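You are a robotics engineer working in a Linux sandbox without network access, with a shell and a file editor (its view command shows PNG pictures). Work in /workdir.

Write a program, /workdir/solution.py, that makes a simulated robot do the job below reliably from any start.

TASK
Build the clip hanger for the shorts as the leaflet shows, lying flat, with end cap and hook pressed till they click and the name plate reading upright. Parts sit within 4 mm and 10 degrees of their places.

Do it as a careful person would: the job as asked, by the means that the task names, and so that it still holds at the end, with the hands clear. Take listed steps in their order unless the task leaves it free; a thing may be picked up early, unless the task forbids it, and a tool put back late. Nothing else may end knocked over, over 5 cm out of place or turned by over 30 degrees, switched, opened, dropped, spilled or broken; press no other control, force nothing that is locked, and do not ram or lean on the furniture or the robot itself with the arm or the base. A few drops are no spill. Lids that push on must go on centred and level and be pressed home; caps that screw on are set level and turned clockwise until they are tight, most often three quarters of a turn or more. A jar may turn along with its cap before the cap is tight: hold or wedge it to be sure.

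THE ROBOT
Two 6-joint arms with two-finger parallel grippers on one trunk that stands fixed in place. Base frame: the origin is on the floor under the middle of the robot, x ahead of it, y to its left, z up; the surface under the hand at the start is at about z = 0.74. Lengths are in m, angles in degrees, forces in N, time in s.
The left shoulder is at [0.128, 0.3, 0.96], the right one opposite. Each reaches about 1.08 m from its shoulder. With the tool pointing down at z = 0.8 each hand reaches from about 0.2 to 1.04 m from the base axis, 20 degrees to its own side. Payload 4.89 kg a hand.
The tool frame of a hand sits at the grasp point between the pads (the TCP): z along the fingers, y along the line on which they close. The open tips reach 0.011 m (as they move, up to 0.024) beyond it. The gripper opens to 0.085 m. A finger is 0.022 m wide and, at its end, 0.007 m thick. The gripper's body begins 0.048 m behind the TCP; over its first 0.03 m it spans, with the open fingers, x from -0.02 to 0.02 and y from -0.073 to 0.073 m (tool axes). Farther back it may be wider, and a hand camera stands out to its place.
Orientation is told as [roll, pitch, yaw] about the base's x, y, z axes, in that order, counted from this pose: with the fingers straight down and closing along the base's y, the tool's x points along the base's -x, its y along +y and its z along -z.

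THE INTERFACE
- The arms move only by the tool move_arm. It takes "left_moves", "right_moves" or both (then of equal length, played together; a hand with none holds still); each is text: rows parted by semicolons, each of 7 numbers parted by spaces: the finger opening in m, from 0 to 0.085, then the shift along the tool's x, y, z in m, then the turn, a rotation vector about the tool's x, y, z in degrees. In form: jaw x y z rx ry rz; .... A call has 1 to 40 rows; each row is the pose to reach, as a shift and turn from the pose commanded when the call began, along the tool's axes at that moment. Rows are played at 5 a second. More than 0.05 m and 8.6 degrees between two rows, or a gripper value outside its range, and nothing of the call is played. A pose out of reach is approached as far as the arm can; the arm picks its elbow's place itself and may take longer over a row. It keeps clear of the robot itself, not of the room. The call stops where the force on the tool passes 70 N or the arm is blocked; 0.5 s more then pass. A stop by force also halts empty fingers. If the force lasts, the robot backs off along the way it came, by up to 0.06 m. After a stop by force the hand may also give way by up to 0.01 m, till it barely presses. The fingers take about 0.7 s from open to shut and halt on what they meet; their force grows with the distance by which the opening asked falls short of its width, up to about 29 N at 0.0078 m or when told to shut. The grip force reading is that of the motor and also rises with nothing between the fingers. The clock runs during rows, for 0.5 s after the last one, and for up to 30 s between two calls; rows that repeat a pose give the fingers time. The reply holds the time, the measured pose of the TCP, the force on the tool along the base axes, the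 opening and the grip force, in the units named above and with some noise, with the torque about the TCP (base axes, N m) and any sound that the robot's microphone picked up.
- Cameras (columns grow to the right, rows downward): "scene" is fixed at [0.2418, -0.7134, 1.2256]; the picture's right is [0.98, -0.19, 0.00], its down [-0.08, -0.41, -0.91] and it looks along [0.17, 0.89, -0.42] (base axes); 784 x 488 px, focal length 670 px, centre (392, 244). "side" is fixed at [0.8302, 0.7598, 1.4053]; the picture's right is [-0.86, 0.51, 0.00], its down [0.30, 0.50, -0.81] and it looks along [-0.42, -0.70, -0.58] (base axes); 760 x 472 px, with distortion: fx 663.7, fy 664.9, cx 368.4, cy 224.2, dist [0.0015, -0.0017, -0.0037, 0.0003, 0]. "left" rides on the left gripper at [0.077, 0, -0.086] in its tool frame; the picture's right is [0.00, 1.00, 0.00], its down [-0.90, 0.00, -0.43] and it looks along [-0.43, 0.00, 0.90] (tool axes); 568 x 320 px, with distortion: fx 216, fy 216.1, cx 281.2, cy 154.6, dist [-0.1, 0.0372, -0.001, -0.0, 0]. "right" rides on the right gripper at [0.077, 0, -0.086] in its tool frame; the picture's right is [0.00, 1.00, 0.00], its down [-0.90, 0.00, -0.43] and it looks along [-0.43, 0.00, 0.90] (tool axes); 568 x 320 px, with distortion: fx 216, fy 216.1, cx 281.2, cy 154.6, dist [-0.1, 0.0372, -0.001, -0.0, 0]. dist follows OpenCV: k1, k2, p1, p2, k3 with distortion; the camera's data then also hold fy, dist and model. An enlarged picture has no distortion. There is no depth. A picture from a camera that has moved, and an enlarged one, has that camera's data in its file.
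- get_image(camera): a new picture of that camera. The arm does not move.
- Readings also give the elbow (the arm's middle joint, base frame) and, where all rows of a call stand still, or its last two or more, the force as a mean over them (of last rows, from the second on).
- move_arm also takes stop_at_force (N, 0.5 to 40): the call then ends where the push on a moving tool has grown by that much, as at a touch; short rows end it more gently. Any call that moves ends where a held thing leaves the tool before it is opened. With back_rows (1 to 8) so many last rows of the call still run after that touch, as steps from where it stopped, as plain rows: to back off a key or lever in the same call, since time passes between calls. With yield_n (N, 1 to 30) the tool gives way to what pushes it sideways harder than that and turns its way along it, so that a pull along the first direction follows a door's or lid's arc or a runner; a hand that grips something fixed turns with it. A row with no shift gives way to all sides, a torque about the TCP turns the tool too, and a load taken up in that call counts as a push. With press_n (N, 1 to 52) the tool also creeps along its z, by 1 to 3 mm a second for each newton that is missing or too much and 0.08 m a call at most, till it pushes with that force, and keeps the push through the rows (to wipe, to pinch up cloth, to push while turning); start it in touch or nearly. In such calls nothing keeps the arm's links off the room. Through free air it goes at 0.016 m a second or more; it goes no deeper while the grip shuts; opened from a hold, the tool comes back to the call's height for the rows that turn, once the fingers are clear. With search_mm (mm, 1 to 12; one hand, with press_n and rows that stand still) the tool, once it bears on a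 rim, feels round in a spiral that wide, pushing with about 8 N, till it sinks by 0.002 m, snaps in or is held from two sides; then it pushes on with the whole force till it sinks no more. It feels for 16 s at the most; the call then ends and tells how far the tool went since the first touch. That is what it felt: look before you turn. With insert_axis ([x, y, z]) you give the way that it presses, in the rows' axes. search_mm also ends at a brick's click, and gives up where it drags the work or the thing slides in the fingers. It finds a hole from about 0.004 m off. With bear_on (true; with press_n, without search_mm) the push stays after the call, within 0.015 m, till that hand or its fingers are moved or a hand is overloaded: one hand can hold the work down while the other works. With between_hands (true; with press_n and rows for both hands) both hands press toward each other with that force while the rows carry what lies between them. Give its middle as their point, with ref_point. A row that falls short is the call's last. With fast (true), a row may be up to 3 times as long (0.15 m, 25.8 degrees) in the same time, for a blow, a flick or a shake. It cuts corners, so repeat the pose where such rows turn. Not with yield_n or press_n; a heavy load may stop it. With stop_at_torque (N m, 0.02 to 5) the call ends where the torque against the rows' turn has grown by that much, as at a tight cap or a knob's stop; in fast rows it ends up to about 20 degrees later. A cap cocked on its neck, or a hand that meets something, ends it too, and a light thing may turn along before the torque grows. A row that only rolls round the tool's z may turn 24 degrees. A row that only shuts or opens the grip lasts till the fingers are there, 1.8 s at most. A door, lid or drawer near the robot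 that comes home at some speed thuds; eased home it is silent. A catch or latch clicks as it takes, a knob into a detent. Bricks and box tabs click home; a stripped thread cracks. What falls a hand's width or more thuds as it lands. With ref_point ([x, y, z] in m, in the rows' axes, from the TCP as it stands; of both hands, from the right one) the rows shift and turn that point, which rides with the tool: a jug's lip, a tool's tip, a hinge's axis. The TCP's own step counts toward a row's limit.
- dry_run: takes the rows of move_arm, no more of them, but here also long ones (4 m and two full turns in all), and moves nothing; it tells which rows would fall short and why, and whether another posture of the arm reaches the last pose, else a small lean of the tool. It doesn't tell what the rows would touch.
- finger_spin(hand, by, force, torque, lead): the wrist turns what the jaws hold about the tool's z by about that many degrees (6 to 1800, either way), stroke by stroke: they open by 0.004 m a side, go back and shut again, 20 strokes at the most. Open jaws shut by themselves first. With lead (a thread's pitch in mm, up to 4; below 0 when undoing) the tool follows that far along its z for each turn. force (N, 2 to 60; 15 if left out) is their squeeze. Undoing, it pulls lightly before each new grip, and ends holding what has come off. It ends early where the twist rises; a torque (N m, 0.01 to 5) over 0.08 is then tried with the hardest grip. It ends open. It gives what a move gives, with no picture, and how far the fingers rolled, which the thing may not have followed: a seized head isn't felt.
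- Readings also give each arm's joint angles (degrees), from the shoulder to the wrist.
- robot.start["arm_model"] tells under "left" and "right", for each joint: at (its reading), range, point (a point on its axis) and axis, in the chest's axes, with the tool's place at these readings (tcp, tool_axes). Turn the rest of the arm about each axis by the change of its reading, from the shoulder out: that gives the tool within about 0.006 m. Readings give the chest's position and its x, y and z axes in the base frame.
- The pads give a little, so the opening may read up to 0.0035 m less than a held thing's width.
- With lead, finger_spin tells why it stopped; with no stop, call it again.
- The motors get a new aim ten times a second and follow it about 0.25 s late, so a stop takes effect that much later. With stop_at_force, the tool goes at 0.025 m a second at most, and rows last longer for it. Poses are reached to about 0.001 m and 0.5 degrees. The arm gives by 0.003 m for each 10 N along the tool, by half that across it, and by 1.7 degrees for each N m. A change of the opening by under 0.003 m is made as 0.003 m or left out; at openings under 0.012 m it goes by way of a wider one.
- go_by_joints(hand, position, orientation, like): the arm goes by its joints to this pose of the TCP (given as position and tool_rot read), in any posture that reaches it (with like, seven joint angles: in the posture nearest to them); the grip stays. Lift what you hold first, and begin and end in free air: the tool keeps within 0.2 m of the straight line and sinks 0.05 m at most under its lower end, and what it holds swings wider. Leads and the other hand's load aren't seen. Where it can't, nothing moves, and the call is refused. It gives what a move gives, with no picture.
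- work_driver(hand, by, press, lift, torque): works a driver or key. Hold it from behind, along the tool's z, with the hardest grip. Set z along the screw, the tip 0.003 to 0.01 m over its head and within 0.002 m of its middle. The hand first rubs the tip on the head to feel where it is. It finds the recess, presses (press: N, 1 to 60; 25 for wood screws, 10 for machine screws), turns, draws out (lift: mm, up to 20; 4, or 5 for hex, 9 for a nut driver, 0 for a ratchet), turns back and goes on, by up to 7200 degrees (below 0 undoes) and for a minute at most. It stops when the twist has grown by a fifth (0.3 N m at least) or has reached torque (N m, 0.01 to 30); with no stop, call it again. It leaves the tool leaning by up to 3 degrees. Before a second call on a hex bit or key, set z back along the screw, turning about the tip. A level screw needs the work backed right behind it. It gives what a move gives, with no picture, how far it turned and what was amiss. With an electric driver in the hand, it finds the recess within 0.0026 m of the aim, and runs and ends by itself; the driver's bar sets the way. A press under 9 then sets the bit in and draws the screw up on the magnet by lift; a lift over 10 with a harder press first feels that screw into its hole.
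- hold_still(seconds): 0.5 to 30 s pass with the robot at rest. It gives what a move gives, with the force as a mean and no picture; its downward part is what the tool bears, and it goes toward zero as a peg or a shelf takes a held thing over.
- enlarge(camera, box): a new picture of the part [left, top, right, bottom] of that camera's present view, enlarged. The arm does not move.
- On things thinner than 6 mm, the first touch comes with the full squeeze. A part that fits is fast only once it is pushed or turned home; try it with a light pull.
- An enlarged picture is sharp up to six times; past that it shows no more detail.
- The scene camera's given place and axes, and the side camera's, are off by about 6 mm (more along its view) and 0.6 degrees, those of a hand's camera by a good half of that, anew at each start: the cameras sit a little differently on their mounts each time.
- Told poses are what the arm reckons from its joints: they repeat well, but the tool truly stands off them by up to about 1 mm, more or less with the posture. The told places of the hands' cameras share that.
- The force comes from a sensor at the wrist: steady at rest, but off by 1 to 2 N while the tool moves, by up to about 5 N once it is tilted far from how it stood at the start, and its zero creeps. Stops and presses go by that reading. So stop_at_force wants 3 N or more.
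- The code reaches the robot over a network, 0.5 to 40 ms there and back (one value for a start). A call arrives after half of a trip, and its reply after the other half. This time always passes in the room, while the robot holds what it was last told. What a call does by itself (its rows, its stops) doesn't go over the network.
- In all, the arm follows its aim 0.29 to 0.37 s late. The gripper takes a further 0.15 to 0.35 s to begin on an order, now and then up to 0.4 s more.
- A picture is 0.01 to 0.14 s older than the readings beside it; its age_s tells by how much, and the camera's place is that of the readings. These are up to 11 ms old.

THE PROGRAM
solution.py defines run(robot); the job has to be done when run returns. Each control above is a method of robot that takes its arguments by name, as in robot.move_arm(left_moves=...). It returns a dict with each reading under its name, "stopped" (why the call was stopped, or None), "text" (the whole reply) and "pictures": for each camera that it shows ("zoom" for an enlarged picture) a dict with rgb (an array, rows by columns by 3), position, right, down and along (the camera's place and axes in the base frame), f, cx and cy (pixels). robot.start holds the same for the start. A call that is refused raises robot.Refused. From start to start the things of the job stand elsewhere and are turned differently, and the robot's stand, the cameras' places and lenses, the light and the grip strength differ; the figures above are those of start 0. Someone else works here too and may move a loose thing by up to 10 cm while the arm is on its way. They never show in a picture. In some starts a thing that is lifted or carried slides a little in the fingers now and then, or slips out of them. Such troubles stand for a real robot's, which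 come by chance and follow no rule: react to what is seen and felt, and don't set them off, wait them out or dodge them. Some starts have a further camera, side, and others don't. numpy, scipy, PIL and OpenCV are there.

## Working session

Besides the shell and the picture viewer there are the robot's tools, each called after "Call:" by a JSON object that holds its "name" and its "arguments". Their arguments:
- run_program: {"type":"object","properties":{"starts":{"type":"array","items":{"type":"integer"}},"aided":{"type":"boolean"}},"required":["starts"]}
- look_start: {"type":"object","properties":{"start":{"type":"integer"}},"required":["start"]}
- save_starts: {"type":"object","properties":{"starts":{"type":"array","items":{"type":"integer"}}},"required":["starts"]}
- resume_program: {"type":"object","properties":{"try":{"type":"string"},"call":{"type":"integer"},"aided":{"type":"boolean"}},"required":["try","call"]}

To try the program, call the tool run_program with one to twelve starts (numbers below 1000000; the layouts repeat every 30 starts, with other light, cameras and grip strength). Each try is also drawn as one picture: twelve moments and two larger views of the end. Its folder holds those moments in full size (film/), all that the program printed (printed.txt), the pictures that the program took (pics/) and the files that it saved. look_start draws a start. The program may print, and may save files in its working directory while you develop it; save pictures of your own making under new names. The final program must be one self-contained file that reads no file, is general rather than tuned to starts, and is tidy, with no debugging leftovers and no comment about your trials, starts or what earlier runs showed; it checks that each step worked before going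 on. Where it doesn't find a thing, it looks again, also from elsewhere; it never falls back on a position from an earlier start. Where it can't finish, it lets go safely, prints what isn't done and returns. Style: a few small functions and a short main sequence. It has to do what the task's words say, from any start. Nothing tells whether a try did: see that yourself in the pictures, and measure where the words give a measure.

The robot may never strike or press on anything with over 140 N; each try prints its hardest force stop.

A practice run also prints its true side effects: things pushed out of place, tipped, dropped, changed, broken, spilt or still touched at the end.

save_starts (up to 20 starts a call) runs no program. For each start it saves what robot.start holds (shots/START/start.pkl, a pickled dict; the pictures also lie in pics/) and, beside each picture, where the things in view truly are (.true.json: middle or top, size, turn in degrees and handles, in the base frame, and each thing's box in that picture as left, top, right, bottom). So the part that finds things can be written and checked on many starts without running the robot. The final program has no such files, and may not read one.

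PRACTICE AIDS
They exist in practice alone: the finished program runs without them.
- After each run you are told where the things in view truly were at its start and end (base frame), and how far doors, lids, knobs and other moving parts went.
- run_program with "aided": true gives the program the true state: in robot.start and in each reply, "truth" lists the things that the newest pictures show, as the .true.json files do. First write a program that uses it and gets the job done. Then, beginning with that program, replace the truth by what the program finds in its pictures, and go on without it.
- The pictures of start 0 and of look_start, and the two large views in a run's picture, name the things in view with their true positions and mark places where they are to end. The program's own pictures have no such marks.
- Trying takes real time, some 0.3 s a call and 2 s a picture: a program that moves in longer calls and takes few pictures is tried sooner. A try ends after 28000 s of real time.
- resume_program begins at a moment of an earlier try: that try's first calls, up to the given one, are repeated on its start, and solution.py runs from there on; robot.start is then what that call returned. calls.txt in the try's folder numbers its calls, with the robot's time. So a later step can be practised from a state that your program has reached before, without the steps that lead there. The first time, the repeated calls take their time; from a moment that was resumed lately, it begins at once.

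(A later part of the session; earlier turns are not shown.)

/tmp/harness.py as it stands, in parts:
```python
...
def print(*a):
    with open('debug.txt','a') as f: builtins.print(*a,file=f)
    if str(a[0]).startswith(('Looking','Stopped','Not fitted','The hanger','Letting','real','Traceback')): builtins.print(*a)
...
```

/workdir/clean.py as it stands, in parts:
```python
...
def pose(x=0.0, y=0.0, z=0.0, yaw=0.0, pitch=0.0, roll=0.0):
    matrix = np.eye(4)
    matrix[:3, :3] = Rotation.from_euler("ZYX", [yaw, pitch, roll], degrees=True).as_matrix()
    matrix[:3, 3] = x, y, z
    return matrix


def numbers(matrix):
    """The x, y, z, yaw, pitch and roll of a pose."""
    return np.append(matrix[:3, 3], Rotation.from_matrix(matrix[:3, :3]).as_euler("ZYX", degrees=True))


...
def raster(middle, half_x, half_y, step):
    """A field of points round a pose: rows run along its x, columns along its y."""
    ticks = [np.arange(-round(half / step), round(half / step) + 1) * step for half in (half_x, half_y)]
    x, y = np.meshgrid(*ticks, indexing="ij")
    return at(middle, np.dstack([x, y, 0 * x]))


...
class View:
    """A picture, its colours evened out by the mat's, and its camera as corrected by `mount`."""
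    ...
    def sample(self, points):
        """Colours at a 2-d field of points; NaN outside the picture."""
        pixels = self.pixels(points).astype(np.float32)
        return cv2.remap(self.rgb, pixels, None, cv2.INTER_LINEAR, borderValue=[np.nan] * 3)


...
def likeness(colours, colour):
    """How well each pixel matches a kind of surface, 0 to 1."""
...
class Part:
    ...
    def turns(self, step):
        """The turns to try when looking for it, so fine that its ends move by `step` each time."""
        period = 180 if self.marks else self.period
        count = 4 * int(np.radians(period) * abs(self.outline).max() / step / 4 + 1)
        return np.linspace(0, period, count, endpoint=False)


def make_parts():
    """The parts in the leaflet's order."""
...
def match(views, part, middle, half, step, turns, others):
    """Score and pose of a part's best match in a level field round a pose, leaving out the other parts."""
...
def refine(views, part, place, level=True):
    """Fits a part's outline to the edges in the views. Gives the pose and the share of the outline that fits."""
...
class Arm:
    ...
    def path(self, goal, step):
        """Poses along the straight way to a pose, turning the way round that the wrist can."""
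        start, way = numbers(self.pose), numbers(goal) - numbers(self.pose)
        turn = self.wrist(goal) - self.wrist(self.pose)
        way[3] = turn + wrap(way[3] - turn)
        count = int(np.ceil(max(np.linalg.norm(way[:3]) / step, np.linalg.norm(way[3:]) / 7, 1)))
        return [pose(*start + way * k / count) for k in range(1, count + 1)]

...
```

Call:
{"name": "run_program", "arguments": {"starts": [1048,1040,1035,1027,1046,1020,1021,1030,1047,1029,1041,1045]}}

```text
start 1048: the program ran to its end; ended at 479 s after 405 calls; force stops 0; side effects: none; picture: runs/056_start1048/film.png
truly, at the start (base frame, m): waistband clip middle [0.516, 0.205, 0.754], turned -130.0 degrees; waistband clip middle [0.256, -0.423, 0.754], turned 138.0 degrees; non-slip sleeve middle [0.317, -0.09, 0.754], turned 177.0 degrees; hanger rod middle [0.262, -0.14, 0.759], turned -180.0 degrees; size cube middle [0.41, -0.36, 0.754], turned -90.0 degrees; name plate middle [0.318, -0.244, 0.752], turned -13.0 degrees; rod end cap middle [0.322, 0.13, 0.753], turned 90.0 degrees; swivel hook middle [0.534, 0.12, 0.756], turned -90.0 degrees; clip hanger leaflet middle [0.759, -0.079, 0.873], turned -90.0 degrees; wooden hanger frame middle [0.44, -0.12, 0.754], turned -90.0 degrees; green project board middle [0.432, -0.12, 0.75], turned -90.0 degrees
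truly, at the end (base frame, m): waistband clip middle [0.386, 0.001, 0.754], turned -90.0 degrees; waistband clip middle [0.386, -0.244, 0.754], turned -90.0 degrees; non-slip sleeve middle [0.396, -0.122, 0.754], turned -8.0 degrees; hanger rod middle [0.397, -0.125, 0.753], turned -180.0 degrees; size cube middle [0.496, -0.122, 0.754], turned -89.0 degrees; name plate middle [0.458, -0.123, 0.763], turned -90.0 degrees; rod end cap middle [0.397, 0.041, 0.753], turned 0.0 degrees; swivel hook middle [0.528, -0.123, 0.754], turned -90.0 degrees; blue denim shorts middle [0.467, 0.77, 0.745], its own corners (two of the hem, then the upper outer ends) [[0.705, 1.086, 0.753], [0.704, 0.454, 0.748], [0.226, 0.572, 0.747], [0.226, 0.965, 0.757]], the middle of its top edge [0.225, 0.77, 0.744], 100% lying open
The hanger is built.

start 1040: the program ran to its end; ended at 838 s after 451 calls; force stops 0; side effects: none; picture: runs/056_start1040/film.png
truly, at the start (base frame, m): waistband clip middle [0.668, 0.329, 0.748], turned 58.0 degrees; waistband clip middle [0.757, -0.333, 0.754], turned -21.0 degrees; non-slip sleeve middle [0.467, -0.04, 0.754], turned -173.0 degrees; hanger rod middle [0.412, -0.09, 0.759], turned -180.0 degrees; size cube middle [0.56, -0.31, 0.754], turned -90.0 degrees; name plate middle [0.522, -0.426, 0.749], turned -123.0 degrees; rod end cap middle [0.472, 0.18, 0.753], turned 90.0 degrees; swivel hook middle [0.684, 0.17, 0.756], turned -90.0 degrees; wooden hanger frame middle [0.59, -0.07, 0.754], turned -90.0 degrees; green project board middle [0.582, -0.07, 0.75], turned -90.0 degrees; clip hanger leaflet middle [0.917, -0.081, 0.873], turned -95.0 degrees
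truly, at the end (base frame, m): waistband clip middle [0.54, 0.053, 0.754], turned -90.0 degrees; waistband clip middle [0.539, -0.193, 0.754], turned -90.0 degrees; non-slip sleeve middle [0.55, -0.07, 0.754], turned 177.0 degrees; hanger rod middle [0.412, -0.089, 0.759], turned -180.0 degrees; size cube middle [0.631, -0.308, 0.754], turned -90.0 degrees; name plate middle [0.553, -0.496, 0.746], turned -118.0 degrees; rod end cap middle [0.472, 0.18, 0.753], turned 90.0 degrees; swivel hook middle [0.684, 0.17, 0.756], turned -90.0 degrees
Looking again: the name plate is not where it was
Looking again: the name plate is not where it was
Looking again: the name plate is not where it was
Looking again: the name plate is not where it was
Looking again: the name plate is not where it was
Looking again: the name plate is not where it was
Looking again: the name plate is not where it was
Looking again: the name plate is not where it was
Looking again: the name plate is not where it was
Not fitted: sleeve, right clip, left clip, rod, end cap, cube, hook, name plate

start 1035: the program ran to its end; ended at 493 s after 286 calls; force stops 0; side effects: none; picture: runs/056_start1035/film.png
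truly, at the start (base frame, m): waistband clip middle [0.777, 0.271, 0.754], turned 175.0 degrees; waistband clip middle [0.666, -0.352, 0.754], turned -76.0 degrees; non-slip sleeve middle [0.567, -0.04, 0.754], turned 180.0 degrees; hanger rod middle [0.512, -0.09, 0.759], turned -180.0 degrees; size cube middle [0.66, -0.31, 0.754], turned -90.0 degrees; name plate middle [0.593, -0.352, 0.752], turned 132.0 degrees; rod end cap middle [0.572, 0.18, 0.753], turned 90.0 degrees; swivel hook middle [0.784, 0.17, 0.756], turned -90.0 degrees; wooden hanger frame middle [0.69, -0.07, 0.754], turned -90.0 degrees; green project board middle [0.682, -0.07, 0.75], turned -90.0 degrees
truly, at the end (base frame, m): waistband clip middle [0.638, 0.05, 0.754], turned -90.0 degrees; waistband clip middle [0.638, -0.194, 0.754], turned -90.0 degrees; non-slip sleeve middle [0.648, -0.072, 0.754], turned -8.0 degrees; hanger rod middle [0.649, -0.074, 0.753], turned -180.0 degrees; size cube middle [0.748, -0.071, 0.754], turned -90.0 degrees; name plate middle [0.711, -0.072, 0.763], turned -90.0 degrees; rod end cap middle [0.649, 0.092, 0.753], turned 179.0 degrees; swivel hook middle [0.78, -0.072, 0.754], turned -90.0 degrees
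The hanger is built.

start 1027: the program ran to its end; ended at 531 s after 377 calls; force stops 0; side effects: none; picture: runs/056_start1027/film.png
truly, at the start (base frame, m): waistband clip middle [0.54, 0.152, 0.754], turned 136.0 degrees; waistband clip middle [0.269, -0.271, 0.754], turned -5.0 degrees; non-slip sleeve middle [0.317, 0.06, 0.754], turned -177.0 degrees; hanger rod middle [0.262, 0.011, 0.759], turned -180.0 degrees; size cube middle [0.41, -0.21, 0.754], turned -90.0 degrees; name plate middle [0.352, -0.168, 0.752], turned 95.0 degrees; rod end cap middle [0.322, 0.28, 0.753], turned 90.0 degrees; swivel hook middle [0.534, 0.27, 0.756], turned -90.0 degrees; clip hanger leaflet middle [0.767, 0.038, 0.873], turned -90.0 degrees; wooden hanger frame middle [0.44, 0.03, 0.754], turned -90.0 degrees; green project board middle [0.432, 0.03, 0.75], turned -90.0 degrees
truly, at the end (base frame, m): waistband clip middle [0.388, 0.15, 0.754], turned -90.0 degrees; waistband clip middle [0.388, -0.094, 0.754], turned -90.0 degrees; non-slip sleeve middle [0.398, 0.028, 0.754], turned -2.0 degrees; hanger rod middle [0.399, 0.025, 0.753], turned -180.0 degrees; size cube middle [0.498, 0.028, 0.754], turned -90.0 degrees; name plate middle [0.461, 0.028, 0.763], turned -90.0 degrees; rod end cap middle [0.399, 0.191, 0.753], turned 0.0 degrees; swivel hook middle [0.531, 0.027, 0.754], turned -90.0 degrees
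Looking again: the name plate is not where it was
The hanger is built.

start 1046: the program ran to its end; ended at 502 s after 372 calls; force stops 0; side effects: none; picture: runs/056_start1046/film.png
truly, at the start (base frame, m): waistband clip middle [0.6, 0.282, 0.754], turned 99.0 degrees; waistband clip middle [0.377, -0.333, 0.754], turned 141.0 degrees; non-slip sleeve middle [0.317, 0.01, 0.754], turned 179.0 degrees; hanger rod middle [0.262, -0.039, 0.759], turned -180.0 degrees; size cube middle [0.41, -0.26, 0.754], turned -90.0 degrees; name plate middle [0.275, -0.272, 0.752], turned -74.0 degrees; rod end cap middle [0.322, 0.23, 0.753], turned 90.0 degrees; swivel hook middle [0.534, 0.22, 0.756], turned -90.0 degrees; clip hanger leaflet middle [0.773, -0.022, 0.873], turned -87.0 degrees; wooden hanger frame middle [0.44, -0.02, 0.754], turned -90.0 degrees; green project board middle [0.432, -0.02, 0.75], turned -90.0 degrees
truly, at the end (base frame, m): waistband clip middle [0.388, 0.1, 0.754], turned -90.0 degrees; waistband clip middle [0.387, -0.144, 0.754], turned -90.0 degrees; non-slip sleeve middle [0.397, -0.022, 0.754], turned -8.0 degrees; hanger rod middle [0.398, -0.025, 0.753], turned 180.0 degrees; size cube middle [0.497, -0.022, 0.754], turned -90.0 degrees; name plate middle [0.459, -0.023, 0.763], turned -90.0 degrees; rod end cap middle [0.399, 0.141, 0.753], turned 179.0 degrees; swivel hook middle [0.529, -0.023, 0.754], turned -90.0 degrees
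The hanger is built.

start 1020: the program ran to its end; ended at 481 s after 284 calls; force stops 0; side effects: none; picture: runs/056_start1020/film.png
truly, at the start (base frame, m): waistband clip middle [0.373, 0.288, 0.754], turned -163.0 degrees; waistband clip middle [0.226, -0.075, 0.754], turned 176.0 degrees; non-slip sleeve middle [0.317, 0.11, 0.754], turned 178.0 degrees; hanger rod middle [0.262, 0.06, 0.759], turned -180.0 degrees; size cube middle [0.41, -0.16, 0.754], turned -90.0 degrees; name plate middle [0.577, -0.215, 0.752], turned 149.0 degrees; rod end cap middle [0.322, 0.33, 0.753], turned 90.0 degrees; swivel hook middle [0.534, 0.32, 0.756], turned -90.0 degrees; clip hanger leaflet middle [0.771, 0.079, 0.873], turned -87.0 degrees; wooden hanger frame middle [0.44, 0.08, 0.754], turned -90.0 degrees; green project board middle [0.432, 0.08, 0.75], turned -90.0 degrees
truly, at the end (base frame, m): waistband clip middle [0.389, 0.2, 0.754], turned -90.0 degrees; waistband clip middle [0.388, -0.044, 0.754], turned -90.0 degrees; non-slip sleeve middle [0.399, 0.078, 0.754], turned -8.0 degrees; hanger rod middle [0.399, 0.076, 0.753], turned 180.0 degrees; size cube middle [0.498, 0.078, 0.754], turned -90.0 degrees; name plate middle [0.461, 0.078, 0.763], turned -90.0 degrees; rod end cap middle [0.4, 0.242, 0.753], turned 0.0 degrees; swivel hook middle [0.531, 0.077, 0.754], turned -90.0 degrees
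The hanger is built.

start 1021: the program ran to its end; ended at 543 s after 310 calls; force stops 0; side effects: none; picture: runs/056_start1021/film.png
truly, at the start (base frame, m): waistband clip middle [0.433, 0.311, 0.754], turned -167.0 degrees; waistband clip middle [0.389, -0.377, 0.752], turned -42.0 degrees; non-slip sleeve middle [0.367, 0.01, 0.754], turned 176.0 degrees; hanger rod middle [0.312, -0.039, 0.759], turned -180.0 degrees; size cube middle [0.46, -0.26, 0.754], turned -90.0 degrees; name plate middle [0.539, -0.333, 0.752], turned 133.0 degrees; rod end cap middle [0.372, 0.23, 0.753], turned 90.0 degrees; swivel hook middle [0.584, 0.22, 0.756], turned -90.0 degrees; wooden hanger frame middle [0.49, -0.02, 0.754], turned -90.0 degrees; green project board middle [0.482, -0.02, 0.75], turned -90.0 degrees; clip hanger leaflet middle [0.815, 0.003, 0.873], turned -89.0 degrees
truly, at the end (base frame, m): waistband clip middle [0.438, 0.1, 0.754], turned -90.0 degrees; waistband clip middle [0.437, -0.145, 0.754], turned -90.0 degrees; non-slip sleeve middle [0.447, -0.022, 0.754], turned -8.0 degrees; hanger rod middle [0.448, -0.025, 0.753], turned 180.0 degrees; size cube middle [0.547, -0.023, 0.754], turned -90.0 degrees; name plate middle [0.51, -0.023, 0.763], turned -90.0 degrees; rod end cap middle [0.449, 0.141, 0.753], turned 179.0 degrees; swivel hook middle [0.579, -0.023, 0.754], turned -90.0 degrees
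The hanger is built.

start 1030: the program ran to its end; ended at 533 s after 303 calls; force stops 0; side effects: none; picture: runs/056_start1030/film.png
truly, at the start (base frame, m): waistband clip middle [0.374, 0.336, 0.752], turned -35.0 degrees; waistband clip middle [0.469, -0.204, 0.754], turned -94.0 degrees; non-slip sleeve middle [0.367, 0.01, 0.754], turned 177.0 degrees; hanger rod middle [0.312, -0.04, 0.759], turned -180.0 degrees; size cube middle [0.46, -0.26, 0.754], turned -90.0 degrees; name plate middle [0.552, -0.232, 0.752], turned -123.0 degrees; rod end cap middle [0.372, 0.23, 0.753], turned 90.0 degrees; swivel hook middle [0.584, 0.22, 0.756], turned -90.0 degrees; clip hanger leaflet middle [0.823, -0.036, 0.873], turned -89.0 degrees; wooden hanger frame middle [0.49, -0.02, 0.754], turned -90.0 degrees; green project board middle [0.482, -0.02, 0.75], turned -90.0 degrees
truly, at the end (base frame, m): waistband clip middle [0.436, 0.101, 0.754], turned -90.0 degrees; waistband clip middle [0.438, -0.143, 0.754], turned -90.0 degrees; non-slip sleeve middle [0.447, -0.021, 0.754], turned -8.0 degrees; hanger rod middle [0.448, -0.024, 0.753], turned -180.0 degrees; size cube middle [0.547, -0.021, 0.754], turned -89.0 degrees; name plate middle [0.51, -0.02, 0.763], turned -90.0 degrees; rod end cap middle [0.447, 0.142, 0.753], turned 180.0 degrees; swivel hook middle [0.579, -0.021, 0.754], turned -90.0 degrees
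Looking again: the left hand lost its load
The hanger is built.

start 1047: the program ran to its end; ended at 526 s after 307 calls; force stops 0; side effects: none; picture: runs/056_start1047/film.png
truly, at the start (base frame, m): waistband clip middle [0.458, 0.236, 0.754], turned -98.0 degrees; waistband clip middle [0.366, -0.35, 0.748], turned 59.0 degrees; non-slip sleeve middle [0.367, 0.06, 0.754], turned 172.0 degrees; hanger rod middle [0.312, 0.01, 0.759], turned -180.0 degrees; size cube middle [0.46, -0.21, 0.754], turned -90.0 degrees; name plate middle [0.622, -0.143, 0.752], turned 36.0 degrees; rod end cap middle [0.372, 0.28, 0.753], turned 90.0 degrees; swivel hook middle [0.584, 0.27, 0.756], turned -90.0 degrees; wooden hanger frame middle [0.49, 0.03, 0.754], turned -90.0 degrees; green project board middle [0.482, 0.03, 0.75], turned -90.0 degrees; clip hanger leaflet middle [0.824, -0.012, 0.873], turned -87.0 degrees
truly, at the end (base frame, m): waistband clip middle [0.437, 0.15, 0.754], turned -90.0 degrees; waistband clip middle [0.437, -0.094, 0.754], turned -90.0 degrees; non-slip sleeve middle [0.447, 0.028, 0.754], turned -8.0 degrees; hanger rod middle [0.448, 0.026, 0.753], turned -180.0 degrees; size cube middle [0.546, 0.028, 0.754], turned -90.0 degrees; name plate middle [0.509, 0.028, 0.763], turned -90.0 degrees; rod end cap middle [0.448, 0.192, 0.753], turned 180.0 degrees; swivel hook middle [0.579, 0.028, 0.754], turned -90.0 degrees
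Looking again: the left clip is not where it was
The hanger is built.

start 1029: the program ran to its end; ended at 463 s after 268 calls; force stops 0; side effects: none; picture: runs/056_start1029/film.png
truly, at the start (base frame, m): waistband clip middle [0.55, 0.283, 0.754], turned -57.0 degrees; waistband clip middle [0.547, -0.007, 0.754], turned -38.0 degrees; non-slip sleeve middle [0.317, 0.01, 0.754], turned 168.0 degrees; hanger rod middle [0.262, -0.04, 0.759], turned -180.0 degrees; size cube middle [0.41, -0.26, 0.754], turned -90.0 degrees; name plate middle [0.344, -0.24, 0.752], turned -121.0 degrees; rod end cap middle [0.322, 0.23, 0.753], turned 90.0 degrees; swivel hook middle [0.534, 0.22, 0.756], turned -90.0 degrees; clip hanger leaflet middle [0.761, -0.087, 0.873], turned -90.0 degrees; wooden hanger frame middle [0.44, -0.02, 0.754], turned -90.0 degrees; green project board middle [0.432, -0.02, 0.75], turned -90.0 degrees
truly, at the end (base frame, m): waistband clip middle [0.389, 0.101, 0.754], turned -90.0 degrees; waistband clip middle [0.388, -0.143, 0.754], turned -90.0 degrees; non-slip sleeve middle [0.398, -0.021, 0.754], turned -8.0 degrees; hanger rod middle [0.399, -0.025, 0.753], turned 180.0 degrees; size cube middle [0.498, -0.023, 0.754], turned -90.0 degrees; name plate middle [0.461, -0.023, 0.763], turned -90.0 degrees; rod end cap middle [0.4, 0.141, 0.753], turned 0.0 degrees; swivel hook middle [0.531, -0.023, 0.754], turned -90.0 degrees
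The hanger is built.

start 1041: the program ran to its end; ended at 487 s after 283 calls; force stops 0; side effects: none; picture: runs/056_start1041/film.png
truly, at the start (base frame, m): waistband clip middle [0.697, 0.273, 0.754], turned -34.0 degrees; waistband clip middle [0.586, -0.358, 0.754], turned 58.0 degrees; non-slip sleeve middle [0.467, -0.04, 0.754], turned 178.0 degrees; hanger rod middle [0.412, -0.09, 0.759], turned -180.0 degrees; size cube middle [0.56, -0.31, 0.754], turned -90.0 degrees; name plate middle [0.696, -0.404, 0.752], turned -32.0 degrees; rod end cap middle [0.472, 0.18, 0.753], turned 90.0 degrees; swivel hook middle [0.684, 0.17, 0.756], turned -90.0 degrees; wooden hanger frame middle [0.59, -0.07, 0.754], turned -90.0 degrees; green project board middle [0.582, -0.07, 0.75], turned -90.0 degrees; clip hanger leaflet middle [0.914, -0.045, 0.873], turned -92.0 degrees
truly, at the end (base frame, m): waistband clip middle [0.538, 0.051, 0.754], turned -90.0 degrees; waistband clip middle [0.537, -0.194, 0.754], turned -90.0 degrees; non-slip sleeve middle [0.548, -0.071, 0.754], turned -7.0 degrees; hanger rod middle [0.548, -0.074, 0.753], turned 180.0 degrees; size cube middle [0.647, -0.072, 0.754], turned -91.0 degrees; name plate middle [0.61, -0.072, 0.763], turned -90.0 degrees; rod end cap middle [0.549, 0.092, 0.753], turned 0.0 degrees; swivel hook middle [0.68, -0.072, 0.754], turned -90.0 degrees
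The hanger is built.

start 1045: the program ran to its end; ended at 482 s after 280 calls; force stops 0; side effects: none; picture: runs/056_start1045/film.png
truly, at the start (base frame, m): waistband clip middle [0.712, 0.124, 0.754], turned -137.0 degrees; waistband clip middle [0.653, -0.292, 0.754], turned -128.0 degrees; non-slip sleeve middle [0.417, 0.01, 0.754], turned -175.0 degrees; hanger rod middle [0.362, -0.04, 0.759], turned -180.0 degrees; size cube middle [0.51, -0.26, 0.754], turned -90.0 degrees; name plate middle [0.497, -0.346, 0.752], turned 133.0 degrees; rod end cap middle [0.422, 0.23, 0.753], turned 90.0 degrees; swivel hook middle [0.634, 0.22, 0.756], turned -90.0 degrees; wooden hanger frame middle [0.54, -0.02, 0.754], turned -90.0 degrees; green project board middle [0.532, -0.02, 0.75], turned -90.0 degrees; clip hanger leaflet middle [0.862, -0.083, 0.873], turned -88.0 degrees
truly, at the end (base frame, m): waistband clip middle [0.488, 0.1, 0.754], turned -90.0 degrees; waistband clip middle [0.487, -0.145, 0.754], turned -90.0 degrees; non-slip sleeve middle [0.498, -0.023, 0.754], turned -8.0 degrees; hanger rod middle [0.499, -0.025, 0.753], turned 180.0 degrees; size cube middle [0.597, -0.023, 0.754], turned -90.0 degrees; name plate middle [0.56, -0.023, 0.763], turned -90.0 degrees; rod end cap middle [0.499, 0.141, 0.753], turned 0.0 degrees; swivel hook middle [0.63, -0.023, 0.754], turned -90.0 degrees
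The hanger is built.
```

```bash
cd /workdir && ls runs/056_start1040/pics | grep png | wc -l; ls runs/056_start1040/pics | head -8; grep enlarge runs/056_start1040/calls.txt | tr '\n' ';' | cut -c1-1500; cat mp.py; cat runs/056_start1040/pics/$(ls runs/056_start1040/pics | grep zoom | grep json | head -1)
```

```text
124
000_left.json
000_left.png
000_right.json
000_right.png
000_scene.json
000_scene.png
000_side.json
000_side.png
4 4.9 s enlarge;8 11.7 s enlarge;10 13.6 s enlarge;12 15.9 s enlarge;14 18.1 s enlarge;16 21.6 s enlarge;18 24.9 s enlarge;22 33.1 s enlarge;24 35.0 s enlarge;26 37.3 s enlarge;28 39.4 s enlarge;30 42.9 s enlarge;32 46.3 s enlarge;36 54.9 s enlarge;38 57.2 s enlarge;40 60.9 s enlarge;44 67.0 s enlarge;46 69.3 s enlarge;48 73.0 s enlarge;50 87.2 s enlarge;52 89.3 s enlarge;54 91.8 s enlarge;67 115.0 s enlarge;69 117.0 s enlarge;71 120.3 s enlarge;84 142.6 s enlarge;88 150.8 s enlarge;90 154.6 s enlarge;93 156.6 s enlarge;104 177.6 s enlarge;117 200.8 s enlarge;121 208.0 s enlarge;123 212.2 s enlarge;134 232.5 s enlarge;138 238.7 s enlarge;140 241.0 s enlarge;142 244.7 s enlarge;146 250.6 s enlarge;148 252.9 s enlarge;150 256.6 s enlarge;152 268.9 s enlarge;154 273.0 s enlarge;158 278.7 s enlarge;160 281.1 s enlarge;162 284.8 s enlarge;166 290.8 s enlarge;168 293.1 s enlarge;170 296.9 s enlarge;172 308.6 s enlarge;174 313.0 s enlarge;178 319.1 s enlarge;180 321.4 s enlarge;182 325.1 s enlarge;186 331.2 s enlarge;188 333.5 s enlarge;190 337.2 s enlarge;192 354.3 s enlarge;194 357.1 s enlarge;207 383.5 s enlarge;220 409.8 s enlarge;222 411.9 s enlarge;232 428.9 s enlarge;234 430.9 s enlarge;236 433.3 s enlarge;249 457.0 s enlarge;253 465.0 s enlarge;255 467.6 s enlarge;268 489.8 s enlarge;272 496.9 s enlarge;276 503.0 s enlarge;278 505.3 s enlarge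;280 509.0 s enlarge;284 514.8 s enlarge;286 517.2 s enlarge;288 520.9 s enlarge;290 531.6 s enlarge;292 535.7 s enlarge;296 541.4 s en
import pickle,sys,numpy as np,cv2
ims=[]
for a in sys.argv[2:]:
    run,idx=a.split(':'); L=pickle.load(open(f'runs/{run}/log.pkl','rb'))
    for i in idx.split(','):
        im=L['pics'][int(i)][0]['rgb']; s=min(568/im.shape[1],400/im.shape[0]); im=cv2.resize(im,None,fx=s,fy=s)
        im=np.pad(im,((0,400-im.shape[0]),(0,568-im.shape[1]),(0,0))); cv2.putText(im,f'{run}:{i}',(5,20),0,0.6,(255,255,0),2); ims.append(im)
while len(ims)%3: ims.append(ims[0]*0)
cv2.imwrite(sys.argv[1],np.vstack([np.hstack(ims[i:i+3]) for i in range(0,len(ims),3)])[...,::-1])
{"position": [0.3423, -0.0003, 1.1904], "right": [0.0009, 1.0, 0.0011], "down": [0.9016, -0.0013, 0.4326], "along": [0.4326, 0.0007, -0.9016], "f": 204.4, "cx": 281.5, "cy": 168.6, "age_s": 0.026}
```

```bash
cd /workdir && cat > /tmp/mz.py <<'E'
import sys,glob,cv2,numpy as np
ims=[]
run=sys.argv[2]
fs=sorted(glob.glob(f'runs/{run}/pics/*zoom*.png'))
for i in sys.argv[3].split(','):
    im=cv2.imread(fs[int(i)]); s=min(568/im.shape[1],330/im.shape[0]); im=cv2.resize(im,None,fx=s,fy=s)
    im=np.pad(im,((0,330-im.shape[0]),(0,568-im.shape[1]),(0,0))); cv2.putText(im,f'{i} {fs[int(i)].split("/")[-1]}',(5,20),0,0.6,(0,0,255),2); ims.append(im)
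while len(ims)%3: ims.append(ims[0]*0)
cv2.imwrite(sys.argv[1],np.vstack([np.hstack(ims[i:i+3]) for i in range(0,len(ims),3)]))
E
python3 /tmp/mz.py /tmp/z.png 056_start1040 17,18,33,37,38,39,41,47,49,55,65,75
```

```text
(no output)
```

View /tmp/z.png

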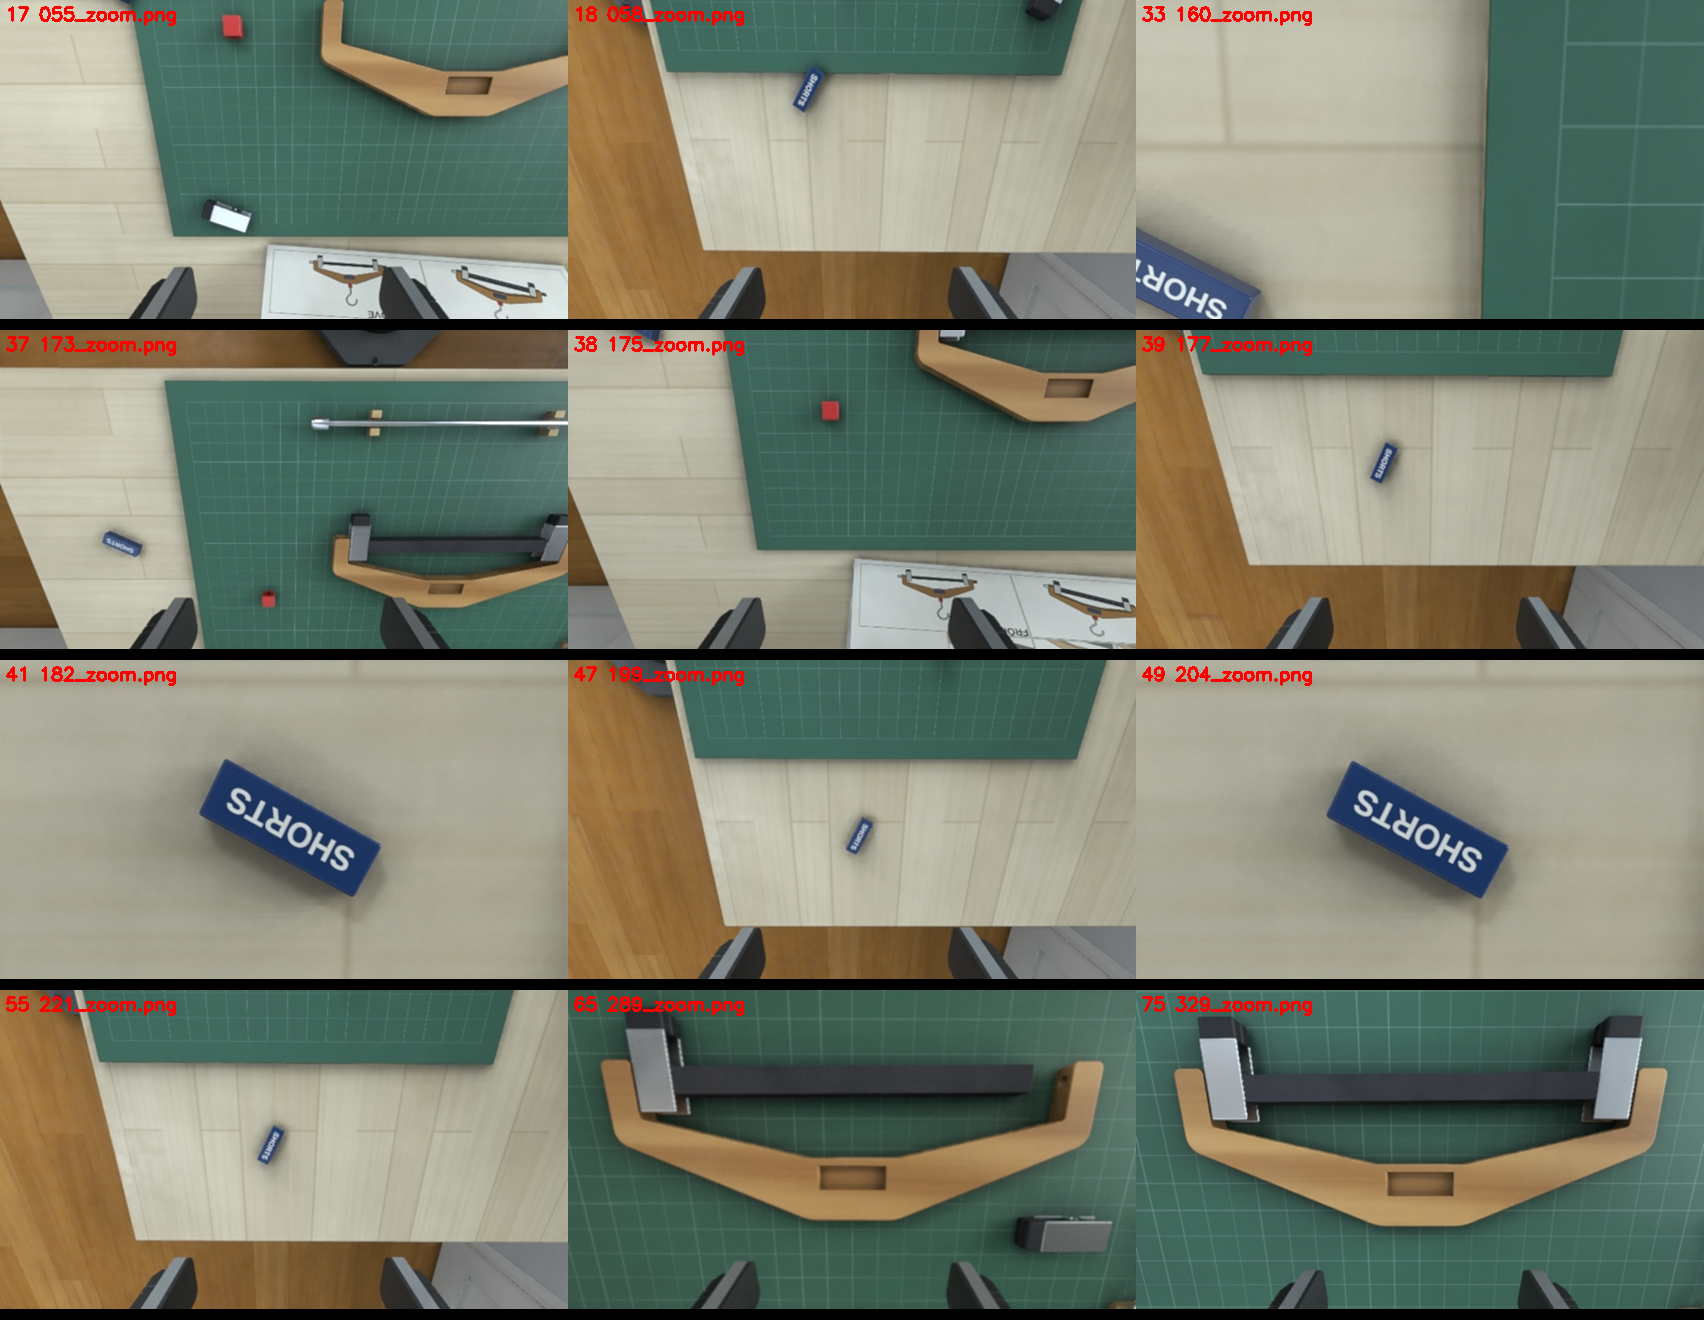

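```bash
cd /workdir && cat > /tmp/off.py <<'E'
import sys,glob,json,cv2,numpy as np,pickle
sys.path.insert(0,'/workdir')
from clean import *
np.set_printoptions(suppress=True,precision=2,linewidth=200)
fs=sorted(glob.glob('runs/056_start1040/pics/*zoom*.png'))
def load(i):
    d=json.load(open(fs[i][:-4]+'.json')); d['rgb']=cv2.imread(fs[i])[...,::-1].copy(); return d
plate=make_parts()[-1]
p=load(40); v=View(p); gain=v.rgb.reshape(-1,3).mean(0)/p['rgb'].reshape(-1,3).mean(0); print('gain',gain)
for g in (1,gain):
    v=View(load(41)); v.rgb=(v.rgb*g).astype(np.float32)
    print('table',np.median(v.rgb.reshape(-1,3),0),'grey',np.median(likeness(v.rgb,'grey')))
    s,pl=match([v],plate,pose(553,-496,746),(45,45),0.5,plate.turns(1.5),[]); print(s,numbers(pl),refine([v],plate,pl)[1])
# table colour over starts, in outer survey views
for r in sorted(glob.glob('runs/05[35]_start*')):
    L=pickle.load(open(r+'/log.pkl','rb')); mat=L['finds'][0][6]; out=[]
    for i,side in ((15,1),(18,-1)):
        v=View(*L['pics'][i]); c=v.sample(raster(mat@pose(0,side*440,-6),150,70,4)).reshape(-1,3); c=c[~np.isnan(c[:,0])]
        m=np.median(c,0); l=np.log(m+8); out.append(f"{m.round()} r-b {l[0]-l[2]:.2f} grey {likeness(c,'grey').mean():.2f} wood {likeness(c,'wood').mean():.2f}")
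    print(r[5:],*out)
E
python3 /tmp/off.py
```

```text
gain [1.23 1.16 1.09]
table [167. 164. 147.] grey 0.7421515
-0.37734342 [ 552.5  -495.    746.   -116.25    0.      0.  ] 0.4745762711864407
table [205.33 190.54 160.51] grey 0.0
0.690742 [ 552.5  -495.    746.   -116.25    0.      0.  ] 0.4661016949152542
053_start390 [203. 194. 163.] r-b 0.21 grey 0.00 wood 0.00 [245. 226. 190.] r-b 0.24 grey 0.00 wood 0.00
053_start391 [226. 213. 179.] r-b 0.22 grey 0.00 wood 0.00 [222. 209. 176.] r-b 0.22 grey 0.01 wood 0.00
053_start393 [205. 195. 163.] r-b 0.22 grey 0.00 wood 0.00 [205. 205. 182.] r-b 0.12 grey 0.71 wood 0.00
053_start394 [230. 213. 179.] r-b 0.24 grey 0.00 wood 0.00 [224. 211. 178.] r-b 0.22 grey 0.00 wood 0.00
053_start395 [232. 213. 180.] r-b 0.24 grey 0.00 wood 0.00 [241. 220. 184.] r-b 0.26 grey 0.00 wood 0.00
053_start397 [206. 196. 161.] r-b 0.24 grey 0.00 wood 0.00 [234. 223. 189.] r-b 0.21 grey 0.01 wood 0.00
053_start399 [223. 209. 175.] r-b 0.23 grey 0.00 wood 0.00 [236. 217. 185.] r-b 0.24 grey 0.00 wood 0.00
053_start401 [236. 213. 176.] r-b 0.28 grey 0.00 wood 0.00 [244. 223. 187.] r-b 0.26 grey 0.00 wood 0.00
053_start406 [239. 217. 183.] r-b 0.26 grey 0.00 wood 0.00 [251. 229. 196.] r-b 0.24 grey 0.00 wood 0.00
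053_start412 [218. 206. 173.] r-b 0.22 grey 0.00 wood 0.00 [236. 218. 184.] r-b 0.24 grey 0.00 wood 0.00
053_start416 [204. 195. 164.] r-b 0.21 grey 0.01 wood 0.00 [167. 172. 171.] r-b -0.02 grey 1.00 wood 0.00
053_start418 [218. 208. 176.] r-b 0.21 grey 0.01 wood 0.00 [233. 215. 184.] r-b 0.23 grey 0.00 wood 0.00
055_start421 [218. 208. 174.] r-b 0.22 grey 0.00 wood 0.00 [237. 220. 187.] r-b 0.23 grey 0.01 wood 0.00
055_start423 [234. 214. 177.] r-b 0.27 grey 0.00 wood 0.00 [234. 219. 187.] r-b 0.22 grey 0.00 wood 0.00
055_start424 [222. 209. 176.] r-b 0.22 grey 0.00 wood 0.00 [230. 215. 182.] r-b 0.22 grey 0.00 wood 0.00
055_start430 [204. 195. 163.] r-b 0.21 grey 0.01 wood 0.00 [212. 207. 175.] r-b 0.18 grey 0.17 wood 0.00
055_start434 [234. 210. 178.] r-b 0.26 grey 0.00 wood 0.00 [224. 212. 177.] r-b 0.23 grey 0.00 wood 0.00
055_start435 [218. 203. 171.] r-b 0.23 grey 0.01 wood 0.00 [228. 213. 181.] r-b 0.22 grey 0.00 wood 0.00
055_start438 [235. 215. 182.] r-b 0.24 grey 0.00 wood 0.00 [249. 225. 189.] r-b 0.27 grey 0.00 wood 0.00
055_start440 [213. 201. 168.] r-b 0.23 grey 0.03 wood 0.00 [224. 213. 183.] r-b 0.20 grey 0.01 wood 0.00
055_start443 [215. 203. 169.] r-b 0.23 grey 0.00 wood 0.00 [210. 205. 178.] r-b 0.16 grey 0.35 wood 0.00
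055_start447 [211. 200. 168.] r-b 0.22 grey 0.01 wood 0.00 [236. 219. 185.] r-b 0.23 grey 0.03 wood 0.00
055_start448 [216. 205. 170.] r-b 0.23 grey 0.00 wood 0.00 [230. 214. 183.] r-b 0.22 grey 0.00 wood 0.00
055_start450 [227. 207. 174.] r-b 0.26 grey 0.00 wood 0.00 [263. 236. 198.] r-b 0.28 grey 0.00 wood 0.00
```

```bash
cd /workdir; mkdir -p old/v56; cp src/*.py old/v56; cp solution.py old/final_v56.py; cat src/b_view.py; wc -l src/*.py
```

```text
# ---------------------------------------------------------------- pictures

class View:
    """A picture, its colours evened out by the mat's, and its camera as corrected by `mount`."""

    def __init__(self, picture, mount=np.eye(4)):
        rgb = picture["rgb"].astype(np.float32)
        green = (rgb[..., 1] > 1.15 * rgb[..., 0] + 3) & (rgb[..., 1] > rgb[..., 2])
        self.rgb = rgb * (MAT_RGB / np.median(rgb[green], axis=0)).astype(np.float32) if green.mean() > 0.03 else rgb
        self.focal, self.centre = picture["f"], np.array([picture["cx"], picture["cy"]])
        self.told = pose(*1000 * np.array(picture["position"]))
        axes = np.transpose([picture[axis] for axis in ("right", "down", "along")])
        self.told[:3, :3] = Rotation.from_matrix(axes).as_matrix()
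        self.correct(mount)

    def correct(self, mount):
        self.camera = self.told @ mount
        self.eye = self.camera[:3, 3]
        return self

    def pixels(self, points):
        rays = (points - self.eye) @ self.camera[:3, :3]
        return self.centre + self.focal * rays[..., :2] / rays[..., 2:]

    def ground(self, pixels, z):
        rays = lifted((pixels - self.centre) / self.focal, 1) @ self.camera[:3, :3].T
        return self.eye + rays * (z - self.eye[2]) / rays[..., 2:]

    def sample(self, points):
        """Colours at a 2-d field of points; NaN outside the picture."""
        pixels = self.pixels(points).astype(np.float32)
        return cv2.remap(self.rgb, pixels, None, cv2.INTER_LINEAR, borderValue=[np.nan] * 3)


def mosaic(views, points):
    """Colours at the points, each from the view that looks most straight down on it."""
    colours = np.array([view.sample(points) for view in views])
    slant = np.array([np.linalg.norm(points - view.eye, axis=-1) for view in views]) + 1e4 * np.isnan(colours[..., 0])
    return np.take_along_axis(colours, slant.argmin(axis=0)[None, ..., None], 0)[0]


def likeness(colours, colour):
    """How well each pixel matches a kind of surface, 0 to 1."""
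    r, g, b = np.moveaxis(np.log(colours + 8), -1, 0)

    def over(value, limit, soft):
        return np.nan_to_num(np.clip((value - limit) / soft + 0.5, 0, 1))

    grey = over(r - g, -0.13, 0.12) * over(b - r, -0.14, 0.08) * over(r - b, -0.25, 0.1)
    washed_out = over(g - b, 0.3, 0.08) * over(r - g, -0.1, 0.1)        # wood so bright that its red is cut off
    return {"mat": over(g - r, 0.13, 0.12) * over(g - b, 0.02, 0.06),
            "wood": np.maximum(over(r - b, 0.42, 0.2), washed_out) * over(g - r, -0.6, 0.1),
            "red": over(r - g, 0.7, 0.2),
            "blue": over(b - g, 0.13, 0.1) * over(b - r, 0.25, 0.1),
            "grey": grey,
            "black": grey * over(-g, -4.65, 0.3),
            "metal": grey * over(g, 4.4, 0.3)}[colour].astype(np.float32)


def grid_lines(view, mat):
    """Pixels on the mat's printed lines: those across its x, and those across its y."""
    middle = view.ground(np.array(view.rgb.shape[1::-1]) / 2, mat[2, 3])
    step = 0.25
    points = raster(pose(*middle, numbers(mat)[3]), 100, 100, step)
    colours = np.nan_to_num(view.sample(points))
    bare = cv2.erode(likeness(cv2.blur(colours, (9, 9)), "mat"), np.ones((21, 21))) > 0.5
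    light = np.log(colours.sum(axis=-1) + 10)
    for axis, (image, mask, field) in enumerate([(light, bare, points), (light.T, bare.T, points.swapaxes(0, 1))]):
        strips = gaussian_filter1d(gaussian_filter1d(image, 8, axis=1)[:, ::16], 2, axis=0)
        flanks = np.maximum(np.roll(strips, 7, axis=0), np.roll(strips, -7, axis=0))
        before, here, after = strips[:-2], strips[1:-1], strips[2:]
        peak = (here > before) & (here >= after) & (mask[:, ::16] & (strips > flanks + 0.02))[1:-1]
        shift = (before - after)[peak] / (before - 2 * here + after)[peak] / 2
        yield view.pixels(field[1:-1, ::16][peak] + np.outer(shift * step, mat[:3, axis]))


def fit_mount(views, mat):
    """The camera's error on its mount and the mat's pose that put all views' lines on one grid, and how nearly."""
    lines = [list(grid_lines(view, mat)) for view in views]

    def across(guess):
        mount, plane = pose(*guess[:6]), mat @ pose(0, 0, *guess[6:8])
        return [np.concatenate([view.correct(mount).ground(seen[axis], plane[2, 3]) - plane[:3, 3]
                                for view, seen in zip(views, lines)]) @ plane[:3, axis] for axis in (0, 1)]

    def phases(guess):
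        return np.array([np.exp(2j * np.pi * values / GRID).mean() for values in across(guess)])

    def misfit(guess, scale):
        off = np.concatenate([wrap(values - start, GRID) for values, start in zip(across(guess), guess[8:])])
        return np.append(scale * np.arctan(off / scale), guess[:8] / [5, 5, 5, 0.5, 0.5, 0.5, 5, 5])

    shifts = [np.array([a, b, 0, 0, 0, 0, 0, 0]) for a in range(-12, 13, 2) for b in range(-12, 13, 2)]
    guess = max(shifts, key=lambda shift: abs(phases(shift)).sum() - shift @ shift / 1000)
    guess = np.append(guess, np.angle(phases(guess)) / (2 * np.pi) * GRID)
    for scale in (3, 1, 0.4):
        guess = least_squares(misfit, guess, args=(scale,)).x
    return pose(*guess[:6]), mat @ pose(0, 0, *guess[6:8]), np.median(abs(misfit(guess, 10)))

  115 src/a_geom.py
  100 src/b_view.py
  163 src/c_parts.py
  189 src/d_arm.py
  451 src/e_job.py
   35 src/t_droop.py
   32 src/t_drop.py
   22 src/t_frame.py
   27 src/t_map.py
   21 src/t_near.py
   36 src/t_place.py
   26 src/t_play.py
   13 src/t_reach.py
   31 src/t_rod.py
   18 src/t_stand.py
   20 src/t_tip.py
   81 src/z_debug.py
 1380 total
```

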